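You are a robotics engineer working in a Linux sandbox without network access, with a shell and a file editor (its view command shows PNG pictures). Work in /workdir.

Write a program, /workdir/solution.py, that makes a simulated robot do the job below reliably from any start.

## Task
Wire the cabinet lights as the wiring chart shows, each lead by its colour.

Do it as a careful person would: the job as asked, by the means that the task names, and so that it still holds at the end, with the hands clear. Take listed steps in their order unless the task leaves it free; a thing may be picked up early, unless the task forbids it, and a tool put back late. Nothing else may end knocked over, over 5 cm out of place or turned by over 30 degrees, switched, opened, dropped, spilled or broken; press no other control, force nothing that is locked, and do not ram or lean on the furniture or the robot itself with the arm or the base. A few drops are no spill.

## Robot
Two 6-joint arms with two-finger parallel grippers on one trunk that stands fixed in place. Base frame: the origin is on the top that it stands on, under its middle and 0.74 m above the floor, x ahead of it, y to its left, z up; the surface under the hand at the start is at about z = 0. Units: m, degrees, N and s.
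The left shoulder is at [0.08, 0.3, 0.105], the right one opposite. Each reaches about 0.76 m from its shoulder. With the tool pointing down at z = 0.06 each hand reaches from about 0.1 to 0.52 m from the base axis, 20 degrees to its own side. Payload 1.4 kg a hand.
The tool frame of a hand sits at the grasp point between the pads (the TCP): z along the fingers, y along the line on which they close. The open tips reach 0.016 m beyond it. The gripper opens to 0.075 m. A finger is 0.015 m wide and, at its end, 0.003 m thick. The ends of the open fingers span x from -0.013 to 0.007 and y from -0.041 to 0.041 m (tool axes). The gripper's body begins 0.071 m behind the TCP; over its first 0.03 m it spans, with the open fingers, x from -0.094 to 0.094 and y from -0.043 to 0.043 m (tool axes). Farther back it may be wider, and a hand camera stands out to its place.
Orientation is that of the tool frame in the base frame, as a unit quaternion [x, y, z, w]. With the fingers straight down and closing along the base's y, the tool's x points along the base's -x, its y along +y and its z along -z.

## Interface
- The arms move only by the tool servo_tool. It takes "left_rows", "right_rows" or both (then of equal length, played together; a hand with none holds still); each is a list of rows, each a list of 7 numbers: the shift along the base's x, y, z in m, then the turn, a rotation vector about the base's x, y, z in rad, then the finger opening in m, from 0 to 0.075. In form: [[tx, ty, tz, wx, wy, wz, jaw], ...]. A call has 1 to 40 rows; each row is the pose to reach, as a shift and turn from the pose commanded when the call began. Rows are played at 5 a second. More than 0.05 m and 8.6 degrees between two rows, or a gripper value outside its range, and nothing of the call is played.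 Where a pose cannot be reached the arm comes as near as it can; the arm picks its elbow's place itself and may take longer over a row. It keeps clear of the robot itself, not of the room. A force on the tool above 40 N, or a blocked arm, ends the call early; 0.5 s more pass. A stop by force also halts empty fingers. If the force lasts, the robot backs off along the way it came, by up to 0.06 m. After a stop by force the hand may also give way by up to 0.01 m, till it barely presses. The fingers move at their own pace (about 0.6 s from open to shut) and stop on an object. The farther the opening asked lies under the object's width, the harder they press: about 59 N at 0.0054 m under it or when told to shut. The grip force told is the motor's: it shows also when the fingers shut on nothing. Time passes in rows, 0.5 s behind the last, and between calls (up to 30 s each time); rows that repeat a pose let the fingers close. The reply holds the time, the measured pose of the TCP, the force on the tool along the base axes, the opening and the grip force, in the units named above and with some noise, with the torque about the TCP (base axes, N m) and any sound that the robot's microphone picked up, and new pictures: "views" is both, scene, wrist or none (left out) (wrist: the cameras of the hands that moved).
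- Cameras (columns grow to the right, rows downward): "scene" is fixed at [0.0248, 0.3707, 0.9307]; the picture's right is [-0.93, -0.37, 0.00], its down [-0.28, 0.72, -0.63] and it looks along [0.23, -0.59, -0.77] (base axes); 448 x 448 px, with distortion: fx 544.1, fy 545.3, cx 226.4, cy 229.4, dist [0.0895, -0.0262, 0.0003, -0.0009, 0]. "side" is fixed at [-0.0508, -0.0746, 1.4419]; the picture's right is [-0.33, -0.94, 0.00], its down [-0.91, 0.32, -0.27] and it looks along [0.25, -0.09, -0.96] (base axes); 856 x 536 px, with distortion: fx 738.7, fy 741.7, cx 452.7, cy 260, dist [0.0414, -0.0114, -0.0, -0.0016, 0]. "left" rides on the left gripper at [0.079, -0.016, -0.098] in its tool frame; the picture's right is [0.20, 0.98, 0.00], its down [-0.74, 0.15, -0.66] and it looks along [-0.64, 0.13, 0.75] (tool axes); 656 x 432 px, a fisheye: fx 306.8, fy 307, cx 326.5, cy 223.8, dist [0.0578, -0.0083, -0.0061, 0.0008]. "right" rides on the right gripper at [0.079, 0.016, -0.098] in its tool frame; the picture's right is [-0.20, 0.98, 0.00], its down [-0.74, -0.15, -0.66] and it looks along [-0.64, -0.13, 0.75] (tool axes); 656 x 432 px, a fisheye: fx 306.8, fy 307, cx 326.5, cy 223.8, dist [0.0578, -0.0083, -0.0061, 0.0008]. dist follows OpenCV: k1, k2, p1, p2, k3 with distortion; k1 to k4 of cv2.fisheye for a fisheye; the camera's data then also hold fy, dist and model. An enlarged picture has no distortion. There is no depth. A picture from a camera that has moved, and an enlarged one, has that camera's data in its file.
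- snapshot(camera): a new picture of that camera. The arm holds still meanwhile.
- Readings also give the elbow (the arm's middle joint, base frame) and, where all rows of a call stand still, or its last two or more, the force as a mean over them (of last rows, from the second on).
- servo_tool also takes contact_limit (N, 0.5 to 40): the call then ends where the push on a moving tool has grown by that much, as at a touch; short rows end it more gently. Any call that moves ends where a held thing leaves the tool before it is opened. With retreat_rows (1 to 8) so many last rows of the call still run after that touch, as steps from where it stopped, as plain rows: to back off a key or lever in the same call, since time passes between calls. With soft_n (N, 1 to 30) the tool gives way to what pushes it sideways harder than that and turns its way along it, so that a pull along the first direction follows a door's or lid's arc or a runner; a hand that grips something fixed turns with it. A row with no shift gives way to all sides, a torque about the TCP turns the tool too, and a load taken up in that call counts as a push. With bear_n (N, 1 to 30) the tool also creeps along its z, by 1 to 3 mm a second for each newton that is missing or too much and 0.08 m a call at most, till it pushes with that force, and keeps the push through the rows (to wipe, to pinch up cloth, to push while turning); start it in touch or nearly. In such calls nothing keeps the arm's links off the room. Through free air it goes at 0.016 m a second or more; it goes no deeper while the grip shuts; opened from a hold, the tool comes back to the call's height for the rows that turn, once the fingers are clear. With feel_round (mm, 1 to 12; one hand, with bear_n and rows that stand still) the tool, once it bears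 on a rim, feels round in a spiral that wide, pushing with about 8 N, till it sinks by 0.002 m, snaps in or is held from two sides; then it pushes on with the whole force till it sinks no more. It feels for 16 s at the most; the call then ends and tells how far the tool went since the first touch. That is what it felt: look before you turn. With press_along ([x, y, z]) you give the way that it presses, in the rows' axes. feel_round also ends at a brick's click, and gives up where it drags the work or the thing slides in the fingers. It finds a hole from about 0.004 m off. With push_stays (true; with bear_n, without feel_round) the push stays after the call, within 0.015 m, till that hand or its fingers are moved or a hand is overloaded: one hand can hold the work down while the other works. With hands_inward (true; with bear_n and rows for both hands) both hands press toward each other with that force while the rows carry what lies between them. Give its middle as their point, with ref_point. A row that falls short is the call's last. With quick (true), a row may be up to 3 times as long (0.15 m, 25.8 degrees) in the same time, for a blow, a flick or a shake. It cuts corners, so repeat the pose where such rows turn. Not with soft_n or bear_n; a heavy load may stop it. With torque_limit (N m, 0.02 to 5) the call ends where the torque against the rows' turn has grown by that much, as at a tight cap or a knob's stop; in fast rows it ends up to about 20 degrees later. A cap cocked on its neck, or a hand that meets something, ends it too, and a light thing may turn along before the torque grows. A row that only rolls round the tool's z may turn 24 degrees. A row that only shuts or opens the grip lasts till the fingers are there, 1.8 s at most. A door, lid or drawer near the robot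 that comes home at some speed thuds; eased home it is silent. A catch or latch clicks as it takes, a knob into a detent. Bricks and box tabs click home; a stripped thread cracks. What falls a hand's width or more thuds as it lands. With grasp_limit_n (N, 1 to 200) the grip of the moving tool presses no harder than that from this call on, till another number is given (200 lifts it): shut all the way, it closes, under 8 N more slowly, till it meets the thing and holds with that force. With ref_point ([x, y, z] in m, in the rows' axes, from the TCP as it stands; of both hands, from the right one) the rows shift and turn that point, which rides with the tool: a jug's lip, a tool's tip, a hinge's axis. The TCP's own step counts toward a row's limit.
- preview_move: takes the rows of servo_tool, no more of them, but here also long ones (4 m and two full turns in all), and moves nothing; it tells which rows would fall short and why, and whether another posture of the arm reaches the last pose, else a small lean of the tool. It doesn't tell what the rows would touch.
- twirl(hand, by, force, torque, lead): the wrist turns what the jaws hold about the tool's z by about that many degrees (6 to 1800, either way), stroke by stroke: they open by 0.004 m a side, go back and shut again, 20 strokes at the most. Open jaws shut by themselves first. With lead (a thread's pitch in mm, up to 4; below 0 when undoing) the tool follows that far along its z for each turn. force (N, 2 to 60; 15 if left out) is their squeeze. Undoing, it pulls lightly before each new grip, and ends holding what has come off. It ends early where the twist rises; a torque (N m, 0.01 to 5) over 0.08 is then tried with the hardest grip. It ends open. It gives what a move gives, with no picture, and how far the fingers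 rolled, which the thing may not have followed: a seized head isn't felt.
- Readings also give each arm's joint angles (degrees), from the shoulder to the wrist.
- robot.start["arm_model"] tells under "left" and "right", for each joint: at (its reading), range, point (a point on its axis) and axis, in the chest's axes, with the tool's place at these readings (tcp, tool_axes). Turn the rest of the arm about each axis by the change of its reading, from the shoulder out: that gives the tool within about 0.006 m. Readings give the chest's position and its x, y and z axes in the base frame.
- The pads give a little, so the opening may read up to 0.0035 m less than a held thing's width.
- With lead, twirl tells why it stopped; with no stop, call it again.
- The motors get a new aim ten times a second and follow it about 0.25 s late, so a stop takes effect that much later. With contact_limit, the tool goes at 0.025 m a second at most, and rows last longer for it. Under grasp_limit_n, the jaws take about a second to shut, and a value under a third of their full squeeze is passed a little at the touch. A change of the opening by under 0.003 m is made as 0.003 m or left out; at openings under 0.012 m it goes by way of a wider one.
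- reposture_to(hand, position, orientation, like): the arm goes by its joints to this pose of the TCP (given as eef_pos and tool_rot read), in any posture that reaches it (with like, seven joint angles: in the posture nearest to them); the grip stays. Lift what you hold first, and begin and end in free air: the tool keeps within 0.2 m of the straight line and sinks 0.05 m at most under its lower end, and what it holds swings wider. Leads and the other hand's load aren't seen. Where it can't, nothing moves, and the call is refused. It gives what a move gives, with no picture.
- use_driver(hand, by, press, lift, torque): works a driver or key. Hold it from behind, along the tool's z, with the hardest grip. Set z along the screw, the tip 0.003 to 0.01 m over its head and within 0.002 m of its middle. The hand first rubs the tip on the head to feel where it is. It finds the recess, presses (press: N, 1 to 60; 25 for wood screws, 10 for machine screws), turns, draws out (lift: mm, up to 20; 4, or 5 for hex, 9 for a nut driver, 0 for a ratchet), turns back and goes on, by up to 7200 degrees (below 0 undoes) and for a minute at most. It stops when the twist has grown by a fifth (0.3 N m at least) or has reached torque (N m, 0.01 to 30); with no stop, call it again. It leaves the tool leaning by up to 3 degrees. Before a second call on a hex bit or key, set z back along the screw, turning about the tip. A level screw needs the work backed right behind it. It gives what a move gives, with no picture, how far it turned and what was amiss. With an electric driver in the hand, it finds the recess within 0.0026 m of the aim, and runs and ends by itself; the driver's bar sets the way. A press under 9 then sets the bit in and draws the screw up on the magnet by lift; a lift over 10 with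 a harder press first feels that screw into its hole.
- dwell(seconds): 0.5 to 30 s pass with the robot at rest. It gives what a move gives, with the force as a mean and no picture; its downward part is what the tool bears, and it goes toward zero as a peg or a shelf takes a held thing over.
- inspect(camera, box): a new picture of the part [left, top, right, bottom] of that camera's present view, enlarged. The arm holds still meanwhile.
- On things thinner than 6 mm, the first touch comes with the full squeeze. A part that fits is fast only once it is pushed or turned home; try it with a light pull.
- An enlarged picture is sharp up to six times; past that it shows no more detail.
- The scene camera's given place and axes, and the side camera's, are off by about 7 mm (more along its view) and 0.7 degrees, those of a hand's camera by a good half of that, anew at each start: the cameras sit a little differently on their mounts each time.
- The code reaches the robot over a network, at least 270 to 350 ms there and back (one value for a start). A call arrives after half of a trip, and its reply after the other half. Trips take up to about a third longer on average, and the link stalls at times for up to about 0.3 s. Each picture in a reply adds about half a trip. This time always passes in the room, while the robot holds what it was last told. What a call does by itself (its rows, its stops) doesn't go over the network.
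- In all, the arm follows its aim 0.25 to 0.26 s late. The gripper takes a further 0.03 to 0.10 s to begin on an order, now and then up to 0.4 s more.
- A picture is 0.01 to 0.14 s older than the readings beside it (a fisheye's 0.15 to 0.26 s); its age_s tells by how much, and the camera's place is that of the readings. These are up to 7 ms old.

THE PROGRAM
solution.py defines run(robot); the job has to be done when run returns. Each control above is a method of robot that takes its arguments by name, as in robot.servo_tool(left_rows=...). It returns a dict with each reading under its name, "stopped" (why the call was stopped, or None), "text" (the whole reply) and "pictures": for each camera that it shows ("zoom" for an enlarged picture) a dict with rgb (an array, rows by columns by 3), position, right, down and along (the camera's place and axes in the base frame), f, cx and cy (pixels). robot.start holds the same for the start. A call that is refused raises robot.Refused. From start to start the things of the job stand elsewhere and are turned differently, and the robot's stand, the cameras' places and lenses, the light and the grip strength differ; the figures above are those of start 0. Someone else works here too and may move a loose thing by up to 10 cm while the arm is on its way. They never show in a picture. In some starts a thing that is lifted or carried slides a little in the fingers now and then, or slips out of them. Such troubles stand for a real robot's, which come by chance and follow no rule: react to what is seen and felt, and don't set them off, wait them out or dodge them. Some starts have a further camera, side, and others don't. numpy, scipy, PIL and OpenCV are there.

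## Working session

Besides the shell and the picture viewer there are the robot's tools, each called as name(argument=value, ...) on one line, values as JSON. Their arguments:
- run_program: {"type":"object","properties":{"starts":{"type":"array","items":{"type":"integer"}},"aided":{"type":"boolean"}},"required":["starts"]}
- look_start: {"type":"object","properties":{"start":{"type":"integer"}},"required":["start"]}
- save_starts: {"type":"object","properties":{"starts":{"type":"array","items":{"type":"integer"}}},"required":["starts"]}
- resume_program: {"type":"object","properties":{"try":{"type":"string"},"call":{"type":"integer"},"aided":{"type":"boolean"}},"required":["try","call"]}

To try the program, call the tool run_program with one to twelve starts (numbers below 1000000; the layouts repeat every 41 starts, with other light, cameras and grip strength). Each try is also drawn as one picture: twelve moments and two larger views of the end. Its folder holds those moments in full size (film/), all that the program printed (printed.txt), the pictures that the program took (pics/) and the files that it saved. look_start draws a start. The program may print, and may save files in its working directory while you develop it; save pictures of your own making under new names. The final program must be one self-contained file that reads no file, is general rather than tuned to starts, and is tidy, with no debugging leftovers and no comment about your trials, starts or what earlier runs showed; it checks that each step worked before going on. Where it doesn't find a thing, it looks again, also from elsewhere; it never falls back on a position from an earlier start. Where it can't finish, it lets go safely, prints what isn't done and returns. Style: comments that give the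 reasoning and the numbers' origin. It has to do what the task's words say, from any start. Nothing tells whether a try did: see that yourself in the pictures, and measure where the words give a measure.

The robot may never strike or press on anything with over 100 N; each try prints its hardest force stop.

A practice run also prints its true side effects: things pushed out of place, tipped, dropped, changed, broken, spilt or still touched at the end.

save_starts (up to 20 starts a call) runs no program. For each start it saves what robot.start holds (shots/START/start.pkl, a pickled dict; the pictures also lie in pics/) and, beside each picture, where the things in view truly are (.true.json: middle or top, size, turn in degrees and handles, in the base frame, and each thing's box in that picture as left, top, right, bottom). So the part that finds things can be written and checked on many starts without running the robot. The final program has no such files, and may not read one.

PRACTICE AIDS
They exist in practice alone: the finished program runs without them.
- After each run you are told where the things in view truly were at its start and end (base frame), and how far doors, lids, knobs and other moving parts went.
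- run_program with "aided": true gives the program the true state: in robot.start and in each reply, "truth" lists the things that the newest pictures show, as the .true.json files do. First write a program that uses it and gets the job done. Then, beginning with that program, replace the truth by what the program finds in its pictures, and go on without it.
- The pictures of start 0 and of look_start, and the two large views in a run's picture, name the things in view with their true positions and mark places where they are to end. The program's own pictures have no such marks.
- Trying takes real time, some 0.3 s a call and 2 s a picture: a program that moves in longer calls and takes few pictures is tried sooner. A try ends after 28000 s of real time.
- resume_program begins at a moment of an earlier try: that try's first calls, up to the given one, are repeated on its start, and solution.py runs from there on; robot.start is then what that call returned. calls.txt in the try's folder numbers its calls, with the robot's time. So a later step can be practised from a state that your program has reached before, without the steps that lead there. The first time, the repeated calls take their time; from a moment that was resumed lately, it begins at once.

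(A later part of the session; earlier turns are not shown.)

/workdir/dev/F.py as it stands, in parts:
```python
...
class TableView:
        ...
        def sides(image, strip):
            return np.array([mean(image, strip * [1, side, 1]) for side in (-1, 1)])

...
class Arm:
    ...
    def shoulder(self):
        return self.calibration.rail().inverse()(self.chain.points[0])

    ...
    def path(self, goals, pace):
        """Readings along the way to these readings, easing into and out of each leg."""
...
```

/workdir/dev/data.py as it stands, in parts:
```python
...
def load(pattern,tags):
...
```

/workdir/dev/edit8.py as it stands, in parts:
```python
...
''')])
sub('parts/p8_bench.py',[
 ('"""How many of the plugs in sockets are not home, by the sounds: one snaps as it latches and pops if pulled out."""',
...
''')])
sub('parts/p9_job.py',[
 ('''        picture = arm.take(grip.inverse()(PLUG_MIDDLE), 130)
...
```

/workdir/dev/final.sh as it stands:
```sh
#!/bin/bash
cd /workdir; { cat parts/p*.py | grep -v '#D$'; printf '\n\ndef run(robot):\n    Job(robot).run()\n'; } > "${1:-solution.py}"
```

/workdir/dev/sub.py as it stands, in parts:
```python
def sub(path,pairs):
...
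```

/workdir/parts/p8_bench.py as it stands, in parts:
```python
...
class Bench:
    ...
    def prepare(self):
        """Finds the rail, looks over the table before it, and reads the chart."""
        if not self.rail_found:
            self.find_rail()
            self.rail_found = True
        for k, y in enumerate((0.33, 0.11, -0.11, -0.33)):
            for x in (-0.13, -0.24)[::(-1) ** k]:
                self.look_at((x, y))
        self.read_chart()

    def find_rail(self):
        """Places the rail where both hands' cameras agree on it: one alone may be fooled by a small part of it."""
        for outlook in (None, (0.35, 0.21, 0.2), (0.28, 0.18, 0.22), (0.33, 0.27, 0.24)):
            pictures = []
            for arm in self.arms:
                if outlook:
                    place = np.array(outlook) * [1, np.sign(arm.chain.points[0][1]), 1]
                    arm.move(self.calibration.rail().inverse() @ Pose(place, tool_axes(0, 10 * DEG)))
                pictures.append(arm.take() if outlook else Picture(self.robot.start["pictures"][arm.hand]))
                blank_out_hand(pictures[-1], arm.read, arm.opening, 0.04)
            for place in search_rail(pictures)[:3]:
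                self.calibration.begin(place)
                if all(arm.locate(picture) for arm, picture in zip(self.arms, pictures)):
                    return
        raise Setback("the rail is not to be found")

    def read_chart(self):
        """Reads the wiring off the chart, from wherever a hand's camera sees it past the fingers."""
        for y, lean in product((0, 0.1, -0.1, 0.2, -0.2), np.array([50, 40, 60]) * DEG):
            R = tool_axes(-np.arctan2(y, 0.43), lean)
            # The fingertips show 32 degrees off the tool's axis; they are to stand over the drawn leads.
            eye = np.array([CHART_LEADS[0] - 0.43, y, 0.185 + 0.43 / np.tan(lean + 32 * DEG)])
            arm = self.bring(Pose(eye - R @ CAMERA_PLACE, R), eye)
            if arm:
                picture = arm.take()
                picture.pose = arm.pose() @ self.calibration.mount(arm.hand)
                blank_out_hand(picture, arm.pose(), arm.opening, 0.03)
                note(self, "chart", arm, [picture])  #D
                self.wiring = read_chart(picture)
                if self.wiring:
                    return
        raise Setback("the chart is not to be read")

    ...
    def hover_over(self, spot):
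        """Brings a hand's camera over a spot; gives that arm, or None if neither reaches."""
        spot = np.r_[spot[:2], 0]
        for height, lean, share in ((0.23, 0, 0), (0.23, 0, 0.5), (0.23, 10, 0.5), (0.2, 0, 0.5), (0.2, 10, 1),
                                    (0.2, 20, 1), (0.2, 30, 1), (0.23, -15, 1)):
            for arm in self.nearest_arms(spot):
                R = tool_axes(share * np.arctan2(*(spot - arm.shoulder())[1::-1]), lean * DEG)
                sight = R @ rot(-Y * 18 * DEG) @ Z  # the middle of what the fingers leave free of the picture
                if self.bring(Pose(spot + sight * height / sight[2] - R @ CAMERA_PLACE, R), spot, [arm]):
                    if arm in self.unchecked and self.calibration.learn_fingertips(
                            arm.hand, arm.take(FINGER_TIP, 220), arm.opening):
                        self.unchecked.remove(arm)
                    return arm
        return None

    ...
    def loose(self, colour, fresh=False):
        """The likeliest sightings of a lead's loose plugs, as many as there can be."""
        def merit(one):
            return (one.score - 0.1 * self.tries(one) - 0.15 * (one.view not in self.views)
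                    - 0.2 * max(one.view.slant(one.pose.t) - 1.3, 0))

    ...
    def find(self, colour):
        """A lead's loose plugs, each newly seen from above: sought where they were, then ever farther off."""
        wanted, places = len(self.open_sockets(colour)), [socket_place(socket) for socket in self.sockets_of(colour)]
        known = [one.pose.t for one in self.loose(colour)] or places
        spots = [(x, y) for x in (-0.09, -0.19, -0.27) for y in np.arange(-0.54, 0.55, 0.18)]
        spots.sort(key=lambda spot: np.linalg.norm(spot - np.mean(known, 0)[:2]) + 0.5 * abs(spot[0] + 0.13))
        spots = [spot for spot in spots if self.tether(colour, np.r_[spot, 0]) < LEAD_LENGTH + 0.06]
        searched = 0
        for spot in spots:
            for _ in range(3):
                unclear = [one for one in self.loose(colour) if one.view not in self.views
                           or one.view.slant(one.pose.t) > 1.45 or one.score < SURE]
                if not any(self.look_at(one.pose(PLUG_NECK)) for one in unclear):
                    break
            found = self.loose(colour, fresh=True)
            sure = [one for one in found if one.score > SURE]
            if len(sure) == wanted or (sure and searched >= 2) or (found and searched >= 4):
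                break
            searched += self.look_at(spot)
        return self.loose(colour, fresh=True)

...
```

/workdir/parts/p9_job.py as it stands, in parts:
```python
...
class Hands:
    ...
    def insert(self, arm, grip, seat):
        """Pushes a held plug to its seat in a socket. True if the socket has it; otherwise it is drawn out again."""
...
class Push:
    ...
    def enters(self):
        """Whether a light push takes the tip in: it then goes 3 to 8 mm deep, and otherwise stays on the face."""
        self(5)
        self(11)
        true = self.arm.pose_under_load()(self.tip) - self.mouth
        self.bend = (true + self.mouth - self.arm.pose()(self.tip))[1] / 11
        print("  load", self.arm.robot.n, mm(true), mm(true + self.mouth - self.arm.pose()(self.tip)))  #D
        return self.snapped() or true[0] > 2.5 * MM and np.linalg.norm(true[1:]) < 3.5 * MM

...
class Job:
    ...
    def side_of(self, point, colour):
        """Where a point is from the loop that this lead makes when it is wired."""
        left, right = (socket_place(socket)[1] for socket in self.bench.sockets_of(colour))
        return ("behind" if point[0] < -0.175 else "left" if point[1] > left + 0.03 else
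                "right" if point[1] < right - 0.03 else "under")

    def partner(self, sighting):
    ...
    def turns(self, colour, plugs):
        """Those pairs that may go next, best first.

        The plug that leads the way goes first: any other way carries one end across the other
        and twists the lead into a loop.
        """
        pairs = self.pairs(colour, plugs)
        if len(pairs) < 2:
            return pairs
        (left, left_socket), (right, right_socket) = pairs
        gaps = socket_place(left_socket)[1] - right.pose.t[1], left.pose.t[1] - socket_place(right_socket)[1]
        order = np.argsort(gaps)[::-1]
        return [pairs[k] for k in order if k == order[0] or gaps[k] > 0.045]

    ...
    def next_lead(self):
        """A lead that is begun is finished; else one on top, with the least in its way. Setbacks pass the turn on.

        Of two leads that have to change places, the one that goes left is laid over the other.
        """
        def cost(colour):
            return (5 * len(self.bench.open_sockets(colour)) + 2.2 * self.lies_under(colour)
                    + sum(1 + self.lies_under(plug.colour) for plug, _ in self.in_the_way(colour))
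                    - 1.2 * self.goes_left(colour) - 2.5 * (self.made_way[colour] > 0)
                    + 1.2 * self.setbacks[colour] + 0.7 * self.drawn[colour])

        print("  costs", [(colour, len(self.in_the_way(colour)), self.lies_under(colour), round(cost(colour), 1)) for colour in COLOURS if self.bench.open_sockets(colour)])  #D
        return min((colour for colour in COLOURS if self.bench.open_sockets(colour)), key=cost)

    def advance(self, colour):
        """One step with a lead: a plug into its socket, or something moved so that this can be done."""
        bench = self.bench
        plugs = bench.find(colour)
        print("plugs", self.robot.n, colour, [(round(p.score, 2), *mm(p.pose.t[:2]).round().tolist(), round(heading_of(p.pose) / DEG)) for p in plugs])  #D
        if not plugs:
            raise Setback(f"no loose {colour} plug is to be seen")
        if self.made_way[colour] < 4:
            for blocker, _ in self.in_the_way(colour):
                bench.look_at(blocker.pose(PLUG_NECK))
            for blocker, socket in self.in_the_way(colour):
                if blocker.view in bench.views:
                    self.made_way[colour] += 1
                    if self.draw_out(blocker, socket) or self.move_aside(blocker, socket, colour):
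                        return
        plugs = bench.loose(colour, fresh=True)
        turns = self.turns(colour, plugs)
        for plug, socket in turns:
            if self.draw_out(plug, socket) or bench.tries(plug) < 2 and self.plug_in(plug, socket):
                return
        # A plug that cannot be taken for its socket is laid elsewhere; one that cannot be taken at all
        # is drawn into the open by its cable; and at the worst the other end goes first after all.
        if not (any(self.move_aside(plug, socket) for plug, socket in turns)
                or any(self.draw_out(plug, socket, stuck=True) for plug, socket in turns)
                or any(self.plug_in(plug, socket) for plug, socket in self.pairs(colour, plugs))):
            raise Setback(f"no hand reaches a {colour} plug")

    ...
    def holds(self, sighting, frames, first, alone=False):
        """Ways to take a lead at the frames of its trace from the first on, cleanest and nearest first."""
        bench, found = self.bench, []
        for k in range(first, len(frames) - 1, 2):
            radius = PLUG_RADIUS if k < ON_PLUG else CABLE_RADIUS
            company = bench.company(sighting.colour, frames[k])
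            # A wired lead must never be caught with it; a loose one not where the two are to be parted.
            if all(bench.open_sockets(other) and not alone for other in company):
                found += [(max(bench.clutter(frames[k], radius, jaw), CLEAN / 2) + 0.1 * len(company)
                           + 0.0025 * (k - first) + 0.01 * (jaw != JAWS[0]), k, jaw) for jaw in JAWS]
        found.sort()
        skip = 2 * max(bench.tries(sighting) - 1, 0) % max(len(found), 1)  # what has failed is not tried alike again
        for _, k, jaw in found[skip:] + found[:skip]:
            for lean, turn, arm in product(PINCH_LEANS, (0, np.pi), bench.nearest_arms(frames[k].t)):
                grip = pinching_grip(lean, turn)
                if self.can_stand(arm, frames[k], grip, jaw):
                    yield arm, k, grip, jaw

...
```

```bash
cd /workdir && cp -r parts dev/parts_032 && cat > dev/edit9.py <<'EOF'
import sys; sys.path.insert(0,'dev')
from sub import sub
sub('parts/p8_bench.py',[
 ('''        for k, y in enumerate((0.33, 0.11, -0.11, -0.33)):
''','''        # A view shows some 0.3 by 0.15 m of the table well: two rows of four cover what lies before the board.
        for k, y in enumerate((0.33, 0.11, -0.11, -0.33)):
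'''),
 ('''        for outlook in (None, (0.35''','''        # First from where the hands stand, then from higher up and farther back, each before its own shoulder.
        for outlook in (None, (0.35'''),
 ('''            # The fingertips show 32 degrees off the tool's axis; they are to stand over the drawn leads.
''','''            # From 0.43 m the chart fits into the picture. The fingertips show 32 degrees off the tool's axis;
            # they are to stand over the drawn leads, which end 0.185 m above the table.
'''),
 ('''        spot = np.r_[spot[:2], 0]
        for height''','''        spot = np.r_[spot[:2], 0]
        # Upright and square to the rail if the arm reaches; else lower, leaning, and turned by a share
        # of the way from the shoulder to the spot.
        for height'''),
 ('''        def merit(one):
            return''','''        def merit(one):  # a failed grasp, an old view or a flat one each take a little off the match
            return'''),
 ('''        searched = 0
        for spot in spots:''','''        searched = 0  # the more spots have shown nothing better, the less sure a sighting has to be
        for spot in spots:'''),
])
sub('parts/p9_job.py',[
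 ('''        """Where a point is from the loop that this lead makes when it is wired."""
''','''        """Where a point is from the loop that this lead makes when it is wired.

        Half the lead's length is as far as the loop can reach, and it bulges by 3 cm at the sides.
        """
'''),
 ('''        order = np.argsort(gaps)[::-1]
''','''        order = np.argsort(gaps)[::-1]  # the other may lead too, where a hand's breadth stays between the ends
'''),
 ('''        Of two leads that have to change places, the one that goes left is laid over the other.
''','''        Of two leads that have to change places, the one that goes left is laid over the other.
        The unit of the cost is one plug that has to be laid aside.
'''),
 ('''        if self.made_way[colour] < 4:
''','''        if self.made_way[colour] < 4:  # after that, what is trapped is drawn out when its turn comes
'''),
 ('''            # A wired lead must never be caught with it; a loose one not where the two are to be parted.
''','''            # A wired lead must never be caught with it; a loose one not where the two are to be parted.
            # Otherwise one alongside counts like a cable under a finger, and so does a hold 20 cm farther on.
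'''),
 ('''        self(5)
        self(11)
''','''        self(5)  # in two steps, so that the mouth can centre the tip before friction holds it
        self(11)
'''),
])
EOF
python dev/edit9.py && bash dev/final.sh dev/F.py && python -m py_compile dev/F.py && awk 'length>120' dev/F.py; grep -n -E "#D|open\(|pickle|truth|note\(self\.|mm\(|dg\(|\.n\b" dev/F.py; grep -n "print" dev/F.py; grep -n -i -E "trial|start [0-9]|earlier|practice|debug|test|run[s ]" dev/F.py | cut -c1-160; cat > dev/t62.py <<'EOF'
# replay logs offline with the clean file
import sys,io,contextlib,pickle,importlib.util,numpy as np
spec=importlib.util.spec_from_file_location('F',sys.argv[1]); F=importlib.util.module_from_spec(spec); spec.loader.exec_module(F)
class Stop(BaseException): pass
def read_log(run):
    f=open(f'/workdir/runs/{run}/log.pkl','rb'); L=[]
    while True:
        try: L.append(pickle.load(f))
        except Exception: return L
class R:
    class Refused(Exception): pass
    def __init__(s,run): s.old=read_log(run); s.start={k:v for k,v in s.old[0][2].items() if k!='truth'}; s.i=0
    def __getattr__(s,name):
        def f(**k):
            s.i+=1
            if s.i>=len(s.old): raise Stop('end')
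            n,kk,o=s.old[s.i]
            if not(n==name and all(np.shape(k[a])==np.shape(kk.get(a)) and (np.allclose(k[a],kk[a],atol=1e-6) if not isinstance(k[a],str) else k[a]==kk[a]) for a in k)): raise Stop(f'diverged at {s.i}')
            return {a:b for a,b in o.items() if a!='truth'}
        return f
for run in sys.argv[2:]:
    r=R(run); buf=io.StringIO()
    try:
        with contextlib.redirect_stdout(buf): F.run(r)
    except Stop as e: print(run,e)
    else: print(run,'same to the end',r.i,len(r.old)-1,buf.getvalue().split('\n')[-2])
EOF
python dev/t62.py dev/F.py 031_start87 032_start109 031_start82
```

```text
1662:            print(f"A push broke off: {setback}.")
2015:                print(f"Setback: {setback}.")
2025:        print("All four leads are wired as the chart shows." if done and not undone else
372:        trials = guesses[random.integers(len(guesses), size=2500)] + width * random.normal(size=(2500, 6))
373:        moved = (pixels + np.einsum("nij,kj->kni", motion @ root, trials)).astype(np.float32)
380:        score = np.tanh(rise / 0.2).sum(1) - 0.5 * dot(trials, trials)
381:        guesses, width = trials[np.argsort(-score)[:40]], min(0.6 * width, blur / reach)
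560:# A plug's frame: the origin is the middle of the body's front face, x runs out along the barrel.
606:                free &= [cv2.pointPolygonTest(hull, pixel.tolist(), True) < -1 for pixel in picture.project(here)]
1734:        A plug is trapped under the loop, or beyond it while its cable runs through underneath.
1932:        tail = bench.trace(sighting, wary=False)[0][-1].t  # from any place the cable runs back to about here
031_start87 same to the end 615 615 All four leads are wired as the chart shows.
032_start109 same to the end 472 472 All four leads are wired as the chart shows.
031_start82 same to the end 548 548 All four leads are wired as the chart shows.
```

```bash
cd /workdir && sed -i 's/\btrials\b/samples/g' parts/p2b_fit.py && python - <<'EOF'
import sys; sys.path.insert(0,'dev')
from sub import sub
sub('parts/p9_job.py',[("# the other may lead too, where a hand's breadth stays between the ends","# either may go first if that leaves room for a finger between the ends")])
EOF
bash dev/final.sh && python -m py_compile solution.py && awk 'length>120' solution.py; python dev/t62.py solution.py 032_start95; tail -45 solution.py; md5sum solution.py
```

```text
032_start95 same to the end 405 405 All four leads are wired as the chart shows.

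    def step(self, doubted):
        """Does the next thing, after a look at the sockets of a doubted lead. True once every plug is seen to sit."""
        bench, self.colour = self.bench, None
        if not bench.wiring:
            bench.prepare()
        if doubted:
            bench.check(*bench.sockets_of(doubted))
        if (len(bench.filled) == len(SOCKETS) or bench.unlatched() != self.unlatched) and self.take_stock():
            return True
        self.colour = self.next_lead()
        self.advance(self.colour)
        return False

    def recover(self):
        """Leaves the hands empty and above everything, as gently as it can be done."""
        self.bench.forget_views()
        for arm in self.bench.working:
            for step in (self.hands.put_down, self.hands.let_go, self.hands.let_go):
                with suppress(Setback):
                    step(arm)
                    break

    def run(self):
        bench, done, doubted = self.bench, False, None
        for _ in range(self.STEPS):
            try:
                done, doubted = self.step(doubted), None
            except (Setback, ValueError, cv2.error) as setback:  # the last two: a picture that defeats a fit
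                print(f"Setback: {setback}.")
                self.setbacks[self.colour] += 1
                doubted = self.colour  # a plug may have stayed in a socket, or come out of one
                self.recover()
            if done or not bench.wiring and self.setbacks[None] > 1:
                break
        for arm in bench.working:
            with suppress(Setback):
                bench.park(arm)
        undone = [socket for socket in SOCKETS if socket not in bench.filled or socket in self.proud]
        print("All four leads are wired as the chart shows." if done and not undone else
              f"Not done: {', '.join(undone) or 'the last check'}.")


def run(robot):
    Job(robot).run()
344bc47b00f9cf53db66d0db426ab865  solution.py
```

run_program(starts=[1000,1001,1002,1003,1004,1005,1006,1007,1008])

```text
start 1000: the program ran to its end; ended at 718 s after 455 calls; force stops 0; side effects: none; picture: runs/033_start1000/film.png
truly, at the start (base frame, m): grey lead middle [0.234, 0.074, 0.004]; grey plug middle [0.334, 0.122, 0.006], turned -95.0 degrees; grey plug middle [0.335, 0.023, 0.006], turned -91.0 degrees; black lead middle [0.169, 0.212, 0.002]; black plug middle [0.247, 0.293, 0.006], turned -70.0 degrees; black plug middle [0.281, 0.199, 0.006], turned -70.0 degrees; white lead middle [0.267, -0.296, 0.002]; white plug middle [0.369, -0.248, 0.006], turned -91.0 degrees; white plug middle [0.368, -0.348, 0.006], turned -91.0 degrees; red lead middle [0.289, 0.063, 0.002]; red plug middle [0.401, 0.064, 0.006], turned -116.0 degrees; red plug middle [0.358, -0.027, 0.006], turned -112.0 degrees; pine offcut middle [0.665, -0.44, 0.01], turned -87.0 degrees; pine offcut middle [0.66, 0.48, 0.01], turned -92.0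 degrees; wiring chart middle [0.665, 0.025, 0.133], turned -89.0 degrees
truly, at the end (base frame, m): grey lead middle [0.329, 0.334, 0.016]; grey plug middle [0.427, 0.395, 0.03], turned -90.0 degrees; grey plug middle [0.427, 0.285, 0.03], turned -89.0 degrees; black lead middle [0.327, 0.153, 0.016]; black plug middle [0.427, 0.205, 0.03], turned -90.0 degrees; black plug middle [0.427, 0.106, 0.031], turned -89.0 degrees; white lead middle [0.327, 0.009, 0.016]; white plug middle [0.427, 0.054, 0.03], turned -90.0 degrees; white plug middle [0.427, -0.04, 0.031], turned -90.0 degrees; red lead middle [0.329, -0.248, 0.014]; red plug middle [0.427, -0.18, 0.03], turned -91.0 degrees; red plug middle [0.427, -0.315, 0.03], turned -90.0 degrees; pine offcut middle [0.66, 0.48, 0.01], turned -92.0 degrees; pine offcut middle [0.665, -0.44, 0.01], turned -87.0 degrees
Setback: the fingers did not shut on what they should.
All four leads are wired as the chart shows.

start 1001: the program ran to its end; ended at 877 s after 523 calls; force stops 0; side effects: none; picture: runs/033_start1001/film.png
truly, at the start (base frame, m): grey lead middle [0.286, 0.171, 0.002]; grey plug middle [0.382, 0.23, 0.006], turned -85.0 degrees; grey plug middle [0.392, 0.131, 0.006], turned -85.0 degrees; black lead middle [0.262, 0.3, 0.002]; black plug middle [0.35, 0.37, 0.006], turned -78.0 degrees; black plug middle [0.371, 0.272, 0.006], turned -78.0 degrees; white lead middle [0.17, -0.232, 0.002]; white plug middle [0.281, -0.212, 0.006], turned -106.0 degrees; white plug middle [0.253, -0.308, 0.006], turned -106.0 degrees; red lead middle [0.267, -0.032, 0.002]; red plug middle [0.379, -0.041, 0.006], turned -121.0 degrees; red plug middle [0.327, -0.127,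 0.006], turned -121.0 degrees; pine offcut middle [0.665, -0.44, 0.01], turned -87.0 degrees; pine offcut middle [0.66, 0.48, 0.01], turned -92.0 degrees; wiring chart middle [0.678, 0.039, 0.133], turned -90.0 degrees
truly, at the end (base frame, m): grey lead middle [0.327, 0.339, 0.014]; grey plug middle [0.427, 0.395, 0.03], turned -90.0 degrees; grey plug middle [0.427, 0.285, 0.03], turned -89.0 degrees; black lead middle [0.327, 0.15, 0.016]; black plug middle [0.427, 0.205, 0.03], turned -90.0 degrees; black plug middle [0.426, 0.106, 0.031], turned -90.0 degrees; white lead middle [0.327, 0.006, 0.014]; white plug middle [0.426, 0.054, 0.029], turned -90.0 degrees; white plug middle [0.427, -0.04, 0.03], turned -91.0 degrees; red lead middle [0.329, -0.248, 0.014]; red plug middle [0.427, -0.18, 0.03], turned -91.0 degrees; red plug middle [0.427, -0.315, 0.03], turned -90.0 degrees; pine offcut middle [0.665, -0.44, 0.01], turned -87.0 degrees; pine offcut middle [0.66, 0.48, 0.01], turned -92.0 degrees
Setback: the white plug is not between the fingers.
Setback: the white plug has moved in the fingers.
All four leads are wired as the chart shows.

start 1002: the program ran to its end; ended at 791 s after 477 calls; force stops 0; side effects: none; picture: runs/033_start1002/film.png
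truly, at the start (base frame, m): grey lead middle [0.233, 0.07, 0.002]; grey plug middle [0.324, 0.137, 0.006], turned -80.0 degrees; grey plug middle [0.341, 0.038, 0.006], turned -80.0 degrees; black lead middle [0.176, 0.248, 0.002]; black plug middle [0.262, 0.321, 0.006], turned -76.0 degrees; black plug middle [0.286, 0.224, 0.006], turned -76.0 degrees; white lead middle [0.182, -0.296, 0.002]; white plug middle [0.284, -0.248, 0.006], turned -91.0 degrees; white plug middle [0.283, -0.348, 0.006], turned -91.0 degrees; red lead middle [0.305, 0.035, 0.003]; red plug middle [0.415, 0.057, 0.006], turned -105.0 degrees; red plug middle [0.389, -0.04, 0.006], turned -105.0 degrees; pine offcut middle [0.665, -0.44, 0.01], turned -87.0 degrees; pine offcut middle [0.66, 0.48, 0.01], turned -92.0 degrees; wiring chart middle [0.647, 0.01, 0.133], turned -90.0 degrees
truly, at the end (base frame, m): grey lead middle [0.327, 0.338, 0.015]; grey plug middle [0.427, 0.395, 0.03], turned -90.0 degrees; grey plug middle [0.426, 0.285, 0.031], turned -90.0 degrees; black lead middle [0.327, 0.153, 0.015]; black plug middle [0.427, 0.205, 0.03], turned -90.0 degrees; black plug middle [0.427, 0.106, 0.03], turned -89.0 degrees; white lead middle [0.327, 0.009, 0.014]; white plug middle [0.426, 0.054, 0.029], turned -90.0 degrees; white plug middle [0.427, -0.04, 0.03], turned -90.0 degrees; red lead middle [0.329, -0.248, 0.014]; red plug middle [0.427, -0.18, 0.03], turned -90.0 degrees; red plug middle [0.427, -0.315, 0.03], turned -90.0 degrees; pine offcut middle [0.665, -0.44, 0.01], turned -87.0 degrees; pine offcut middle [0.66, 0.48, 0.01], turned -92.0 degrees
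Setback: the fingers did not shut on what they should.
Setback: the fingers did not shut on what they should.
All four leads are wired as the chart shows.

start 1003: the program ran to its end; ended at 651 s after 412 calls; force stops 0; side effects: none; picture: runs/033_start1003/film.png
truly, at the start (base frame, m): grey lead middle [0.264, 0.043, 0.002]; grey plug middle [0.325, 0.137, 0.006], turned -59.0 degrees; grey plug middle [0.376, 0.052, 0.006], turned -59.0 degrees; black lead middle [0.196, 0.264, 0.002]; black plug middle [0.267, 0.351, 0.006], turned -66.0 degrees; black plug middle [0.308, 0.26, 0.006], turned -66.0 degrees; white lead middle [0.185, -0.112, 0.003]; white plug middle [0.297, -0.095, 0.006], turned -107.0 degrees; white plug middle [0.266, -0.19, 0.006], turned -108.0 degrees; red lead middle [0.283, -0.087, 0.002]; red plug middle [0.386, -0.04, 0.006], turned -92.0 degrees; red plug middle [0.383, -0.14, 0.006], turned -92.0 degrees; pine offcut middle [0.665, -0.44, 0.01], turned -87.0 degrees; pine offcut middle [0.66, 0.48, 0.01], turned -92.0 degrees; wiring chart middle [0.673, 0.033, 0.133], turned -87.0 degrees
truly, at the end (base frame, m): grey lead middle [0.327, 0.341, 0.014]; grey plug middle [0.427, 0.395, 0.03], turned -90.0 degrees; grey plug middle [0.427, 0.285, 0.03], turned -90.0 degrees; black lead middle [0.327, 0.153, 0.015]; black plug middle [0.427, 0.205, 0.03], turned -90.0 degrees; black plug middle [0.427, 0.106, 0.03], turned -89.0 degrees; white lead middle [0.327, 0.006, 0.016]; white plug middle [0.427, 0.054, 0.03], turned -89.0 degrees; white plug middle [0.427, -0.04, 0.03], turned -90.0 degrees; red lead middle [0.329, -0.249, 0.015]; red plug middle [0.427, -0.18, 0.03], turned -90.0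 degrees; red plug middle [0.427, -0.315, 0.03], turned -89.0 degrees; pine offcut middle [0.66, 0.48, 0.01], turned -92.0 degrees; pine offcut middle [0.665, -0.44, 0.01], turned -87.0 degrees
All four leads are wired as the chart shows.

start 1004: the program ran to its end; ended at 611 s after 398 calls; force stops 0; side effects: none; picture: runs/033_start1004/film.png
truly, at the start (base frame, m): grey lead middle [0.27, 0.036, 0.002]; grey plug middle [0.339, 0.126, 0.006], turned -64.0 degrees; grey plug middle [0.383, 0.036, 0.006], turned -64.0 degrees; black lead middle [0.248, 0.308, 0.002]; black plug middle [0.361, 0.307, 0.006], turned -117.0 degrees; black plug middle [0.316, 0.218, 0.006], turned -117.0 degrees; white lead middle [0.172, -0.167, 0.002]; white plug middle [0.269, -0.11, 0.006], turned -86.0 degrees; white plug middle [0.276, -0.21, 0.006], turned -86.0 degrees; red lead middle [0.175, -0.052, 0.003]; red plug middle [0.246, 0.036, 0.007], turned -65.0 degrees; red plug middle [0.288, -0.055, 0.006], turned -65.0 degrees; pine offcut middle [0.665, -0.44, 0.01], turned -87.0 degrees; pine offcut middle [0.66, 0.48, 0.01], turned -92.0 degrees; wiring chart middle [0.652, 0.03, 0.133], turned -93.0 degrees
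truly, at the end (base frame, m): grey lead middle [0.327, 0.341, 0.016]; grey plug middle [0.427, 0.395, 0.03], turned -90.0 degrees; grey plug middle [0.427, 0.285, 0.03], turned -90.0 degrees; black lead middle [0.327, 0.153, 0.016]; black plug middle [0.427, 0.205, 0.03], turned -90.0 degrees; black plug middle [0.427, 0.106, 0.031], turned -89.0 degrees; white lead middle [0.327, 0.006, 0.016]; white plug middle [0.427, 0.054, 0.03], turned -89.0 degrees; white plug middle [0.426, -0.04, 0.031], turned -89.0 degrees; red lead middle [0.329, -0.247, 0.014]; red plug middle [0.427, -0.18, 0.031], turned -90.0 degrees; red plug middle [0.427, -0.315, 0.03], turned -90.0 degrees; pine offcut middle [0.665, -0.44, 0.01], turned -87.0 degrees; pine offcut middle [0.66, 0.48, 0.01], turned -92.0 degrees
All four leads are wired as the chart shows.

start 1005: the program ran to its end; ended at 742 s after 477 calls; force stops 0; side effects: none; picture: runs/033_start1005/film.png
truly, at the start (base frame, m): grey lead middle [0.285, 0.155, 0.002]; grey plug middle [0.397, 0.152, 0.006], turned -118.0 degrees; grey plug middle [0.35, 0.064, 0.006], turned -118.0 degrees; black lead middle [0.195, 0.195, 0.003]; black plug middle [0.301, 0.236, 0.006], turned -95.0 degrees; black plug middle [0.291, 0.138, 0.007], turned -97.0 degrees; white lead middle [0.254, -0.349, 0.002]; white plug middle [0.331, -0.267, 0.006], turned -69.0 degrees; white plug middle [0.366, -0.36, 0.006], turned -69.0 degrees; red lead middle [0.278, -0.125, 0.002]; red plug middle [0.352, -0.04, 0.006], turned -68.0 degrees; red plug middle [0.39, -0.133, 0.006], turned -68.0 degrees; pine offcut middle [0.665, -0.44, 0.01], turned -87.0 degrees; pine offcut middle [0.66, 0.48, 0.01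], turned -92.0 degrees; wiring chart middle [0.659, 0.006, 0.133], turned -94.0 degrees
truly, at the end (base frame, m): grey lead middle [0.327, 0.34, 0.014]; grey plug middle [0.427, 0.395, 0.03], turned -90.0 degrees; grey plug middle [0.426, 0.286, 0.03], turned -93.0 degrees; black lead middle [0.328, 0.148, 0.017]; black plug middle [0.427, 0.205, 0.031], turned -89.0 degrees; black plug middle [0.427, 0.106, 0.03], turned -89.0 degrees; white lead middle [0.327, 0.009, 0.014]; white plug middle [0.426, 0.054, 0.029], turned -91.0 degrees; white plug middle [0.427, -0.04, 0.03], turned -91.0 degrees; red lead middle [0.329, -0.247, 0.014]; red plug middle [0.427, -0.18, 0.03], turned -91.0 degrees; red plug middle [0.427, -0.315, 0.03], turned -90.0 degrees; pine offcut middle [0.665, -0.44, 0.01], turned -87.0 degrees; pine offcut middle [0.66, 0.48, 0.01], turned -92.0 degrees
Setback: the left arm did not get there.
Setback: the black plug is not between the fingers.
Setback: the black plug has moved in the fingers.
All four leads are wired as the chart shows.

start 1006: the program ran to its end; ended at 674 s after 423 calls; force stops 0; side effects: none; picture: runs/033_start1006/film.png
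truly, at the start (base frame, m): grey lead middle [0.253, 0.143, 0.002]; grey plug middle [0.336, 0.219, 0.006], turned -74.0 degrees; grey plug middle [0.364, 0.123, 0.006], turned -74.0 degrees; black lead middle [0.223, 0.323, 0.002]; black plug middle [0.331, 0.356, 0.006], turned -99.0 degrees; black plug middle [0.315, 0.258, 0.006], turned -99.0 degrees; white lead middle [0.25, -0.313, 0.002]; white plug middle [0.348, -0.257, 0.006], turned -87.0 degrees; white plug middle [0.354, -0.357, 0.006], turned -87.0 degrees; red lead middle [0.232, -0.032, 0.002]; red plug middle [0.34, 0.001, 0.006], turned -99.0 degrees; red plug middle [0.323, -0.097, 0.006], turned -99.0 degrees; pine offcut middle [0.665, -0.44, 0.01], turned -87.0 degrees; pine offcut middle [0.66, 0.48, 0.01], turned -92.0 degrees; wiring chart middle [0.675, 0.04, 0.133], turned -88.0 degrees
truly, at the end (base frame, m): grey lead middle [0.327, 0.341, 0.016]; grey plug middle [0.427, 0.395, 0.031], turned -90.0 degrees; grey plug middle [0.427, 0.285, 0.03], turned -90.0 degrees; black lead middle [0.327, 0.152, 0.015]; black plug middle [0.427, 0.205, 0.03], turned -89.0 degrees; black plug middle [0.427, 0.106, 0.03], turned -89.0 degrees; white lead middle [0.327, 0.008, 0.015]; white plug middle [0.427, 0.054, 0.03], turned -90.0 degrees; white plug middle [0.427, -0.04, 0.03], turned -90.0 degrees; red lead middle [0.329, -0.248, 0.015]; red plug middle [0.426, -0.18, 0.031], turned -91.0 degrees; red plug middle [0.427, -0.315, 0.03], turned -90.0 degrees; pine offcut middle [0.665, -0.44, 0.01], turned -87.0 degrees; pine offcut middle [0.66, 0.48, 0.01], turned -92.0 degrees
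All four leads are wired as the chart shows.

start 1007: the program ran to its end; ended at 641 s after 410 calls; force stops 0; side effects: none; picture: runs/033_start1007/film.png
truly, at the start (base frame, m): grey lead middle [0.297, 0.115, 0.002]; grey plug middle [0.409, 0.109, 0.006], turned -119.0 degrees; grey plug middle [0.36, 0.022, 0.006], turned -119.0 degrees; black lead middle [0.228, 0.317, 0.002]; black plug middle [0.341, 0.313, 0.006], turned -118.0 degrees; black plug middle [0.294, 0.225, 0.006], turned -118.0 degrees; white lead middle [0.27, -0.198, 0.002]; white plug middle [0.383, -0.192, 0.006], turned -113.0 degrees; white plug middle [0.343, -0.284, 0.006], turned -113.0 degrees; red lead middle [0.27, -0.079, 0.002]; red plug middle [0.376, -0.04, 0.006], turned -96.0 degrees; red plug middle [0.365, -0.14, 0.006], turned -96.0 degrees; pine offcut middle [0.665, -0.44, 0.01], turned -87.0 degrees; pine offcut middle [0.66, 0.48, 0.01], turned -92.0 degrees; wiring chart middle [0.681, 0.022, 0.133], turned -89.0 degrees
truly, at the end (base frame, m): grey lead middle [0.327, 0.34, 0.015]; grey plug middle [0.427, 0.395, 0.03], turned -90.0 degrees; grey plug middle [0.427, 0.285, 0.03], turned -89.0 degrees; black lead middle [0.327, 0.153, 0.015]; black plug middle [0.427, 0.205, 0.031], turned -89.0 degrees; black plug middle [0.427, 0.106, 0.03], turned -89.0 degrees; white lead middle [0.327, 0.009, 0.014]; white plug middle [0.426, 0.054, 0.029], turned -90.0 degrees; white plug middle [0.427, -0.04, 0.031], turned -90.0 degrees; red lead middle [0.329, -0.248, 0.014]; red plug middle [0.427, -0.18, 0.03], turned -91.0 degrees; red plug middle [0.427, -0.315, 0.03], turned -89.0 degrees; pine offcut middle [0.665, -0.44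, 0.01], turned -87.0 degrees; pine offcut middle [0.66, 0.48, 0.01], turned -92.0 degrees
All four leads are wired as the chart shows.

start 1008: the program ran to its end; ended at 628 s after 394 calls; force stops 0; side effects: none; picture: runs/033_start1008/film.png
truly, at the start (base frame, m): grey lead middle [0.233, -0.117, 0.002]; grey plug middle [0.341, -0.075, 0.006], turned -98.0 degrees; grey plug middle [0.327, -0.174, 0.006], turned -98.0 degrees; black lead middle [0.147, -0.013, 0.002]; black plug middle [0.246, 0.04, 0.006], turned -88.0 degrees; black plug middle [0.249, -0.06, 0.006], turned -88.0 degrees; white lead middle [0.306, -0.514, 0.002]; white plug middle [0.368, -0.42, 0.006], turned -60.0 degrees; white plug middle [0.419, -0.506, 0.006], turned -60.0 degrees; red lead middle [0.194, -0.338, 0.002]; red plug middle [0.269, -0.254, 0.006], turned -68.0 degrees; red plug middle [0.306, -0.347, 0.006], turned -68.0 degrees; wiring chart middle [0.652, -0.213, 0.133], turned -88.0 degrees; pine offcut middle [0.66, 0.23, 0.01], turned -92.0 degrees
truly, at the end (base frame, m): grey lead middle [0.327, 0.083, 0.016]; grey plug middle [0.427, 0.145, 0.03], turned -90.0 degrees; grey plug middle [0.427, 0.035, 0.03], turned -89.0 degrees; black lead middle [0.327, -0.094, 0.015]; black plug middle [0.427, -0.045, 0.03], turned -91.0 degrees; black plug middle [0.427, -0.144, 0.03], turned -90.0 degrees; white lead middle [0.327, -0.242, 0.015]; white plug middle [0.427, -0.196, 0.03], turned -90.0 degrees; white plug middle [0.427, -0.29, 0.03], turned -90.0 degrees; red lead middle [0.329, -0.499, 0.014]; red plug middle [0.427, -0.43, 0.03], turned -90.0 degrees; red plug middle [0.427, -0.565, 0.03], turned -90.0 degrees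; wiring chart middle [0.652, -0.213, 0.133], turned -88.0 degrees; pine offcut middle [0.66, 0.23, 0.01], turned -92.0 degrees
All four leads are wired as the chart shows.
```

```bash
cd /workdir; head -5 runs/033_start1005/calls.txt | cut -c1-200; for d in runs/033_*; do echo "$(basename $d) snap $(grep -c snap $d/calls.txt) pop $(grep -c pop $d/calls.txt) thud $(grep -c thud $d/calls.txt) stopped $(grep -c -i stopped $d/calls.txt)"; done
```

```text
1 4.2 s servo_tool
2 4.5 s preview_move
3 6.8 s servo_tool
4 7.1 s inspect
5 7.7 s snapshot
033_start1000 snap 79 pop 0 thud 0 stopped 0
033_start1001 snap 88 pop 0 thud 0 stopped 0
033_start1002 snap 80 pop 0 thud 0 stopped 0
033_start1003 snap 72 pop 0 thud 0 stopped 0
033_start1004 snap 70 pop 0 thud 0 stopped 0
033_start1005 snap 82 pop 0 thud 0 stopped 0
033_start1006 snap 75 pop 0 thud 0 stopped 0
033_start1007 snap 67 pop 0 thud 0 stopped 0
033_start1008 snap 70 pop 0 thud 0 stopped 0
```

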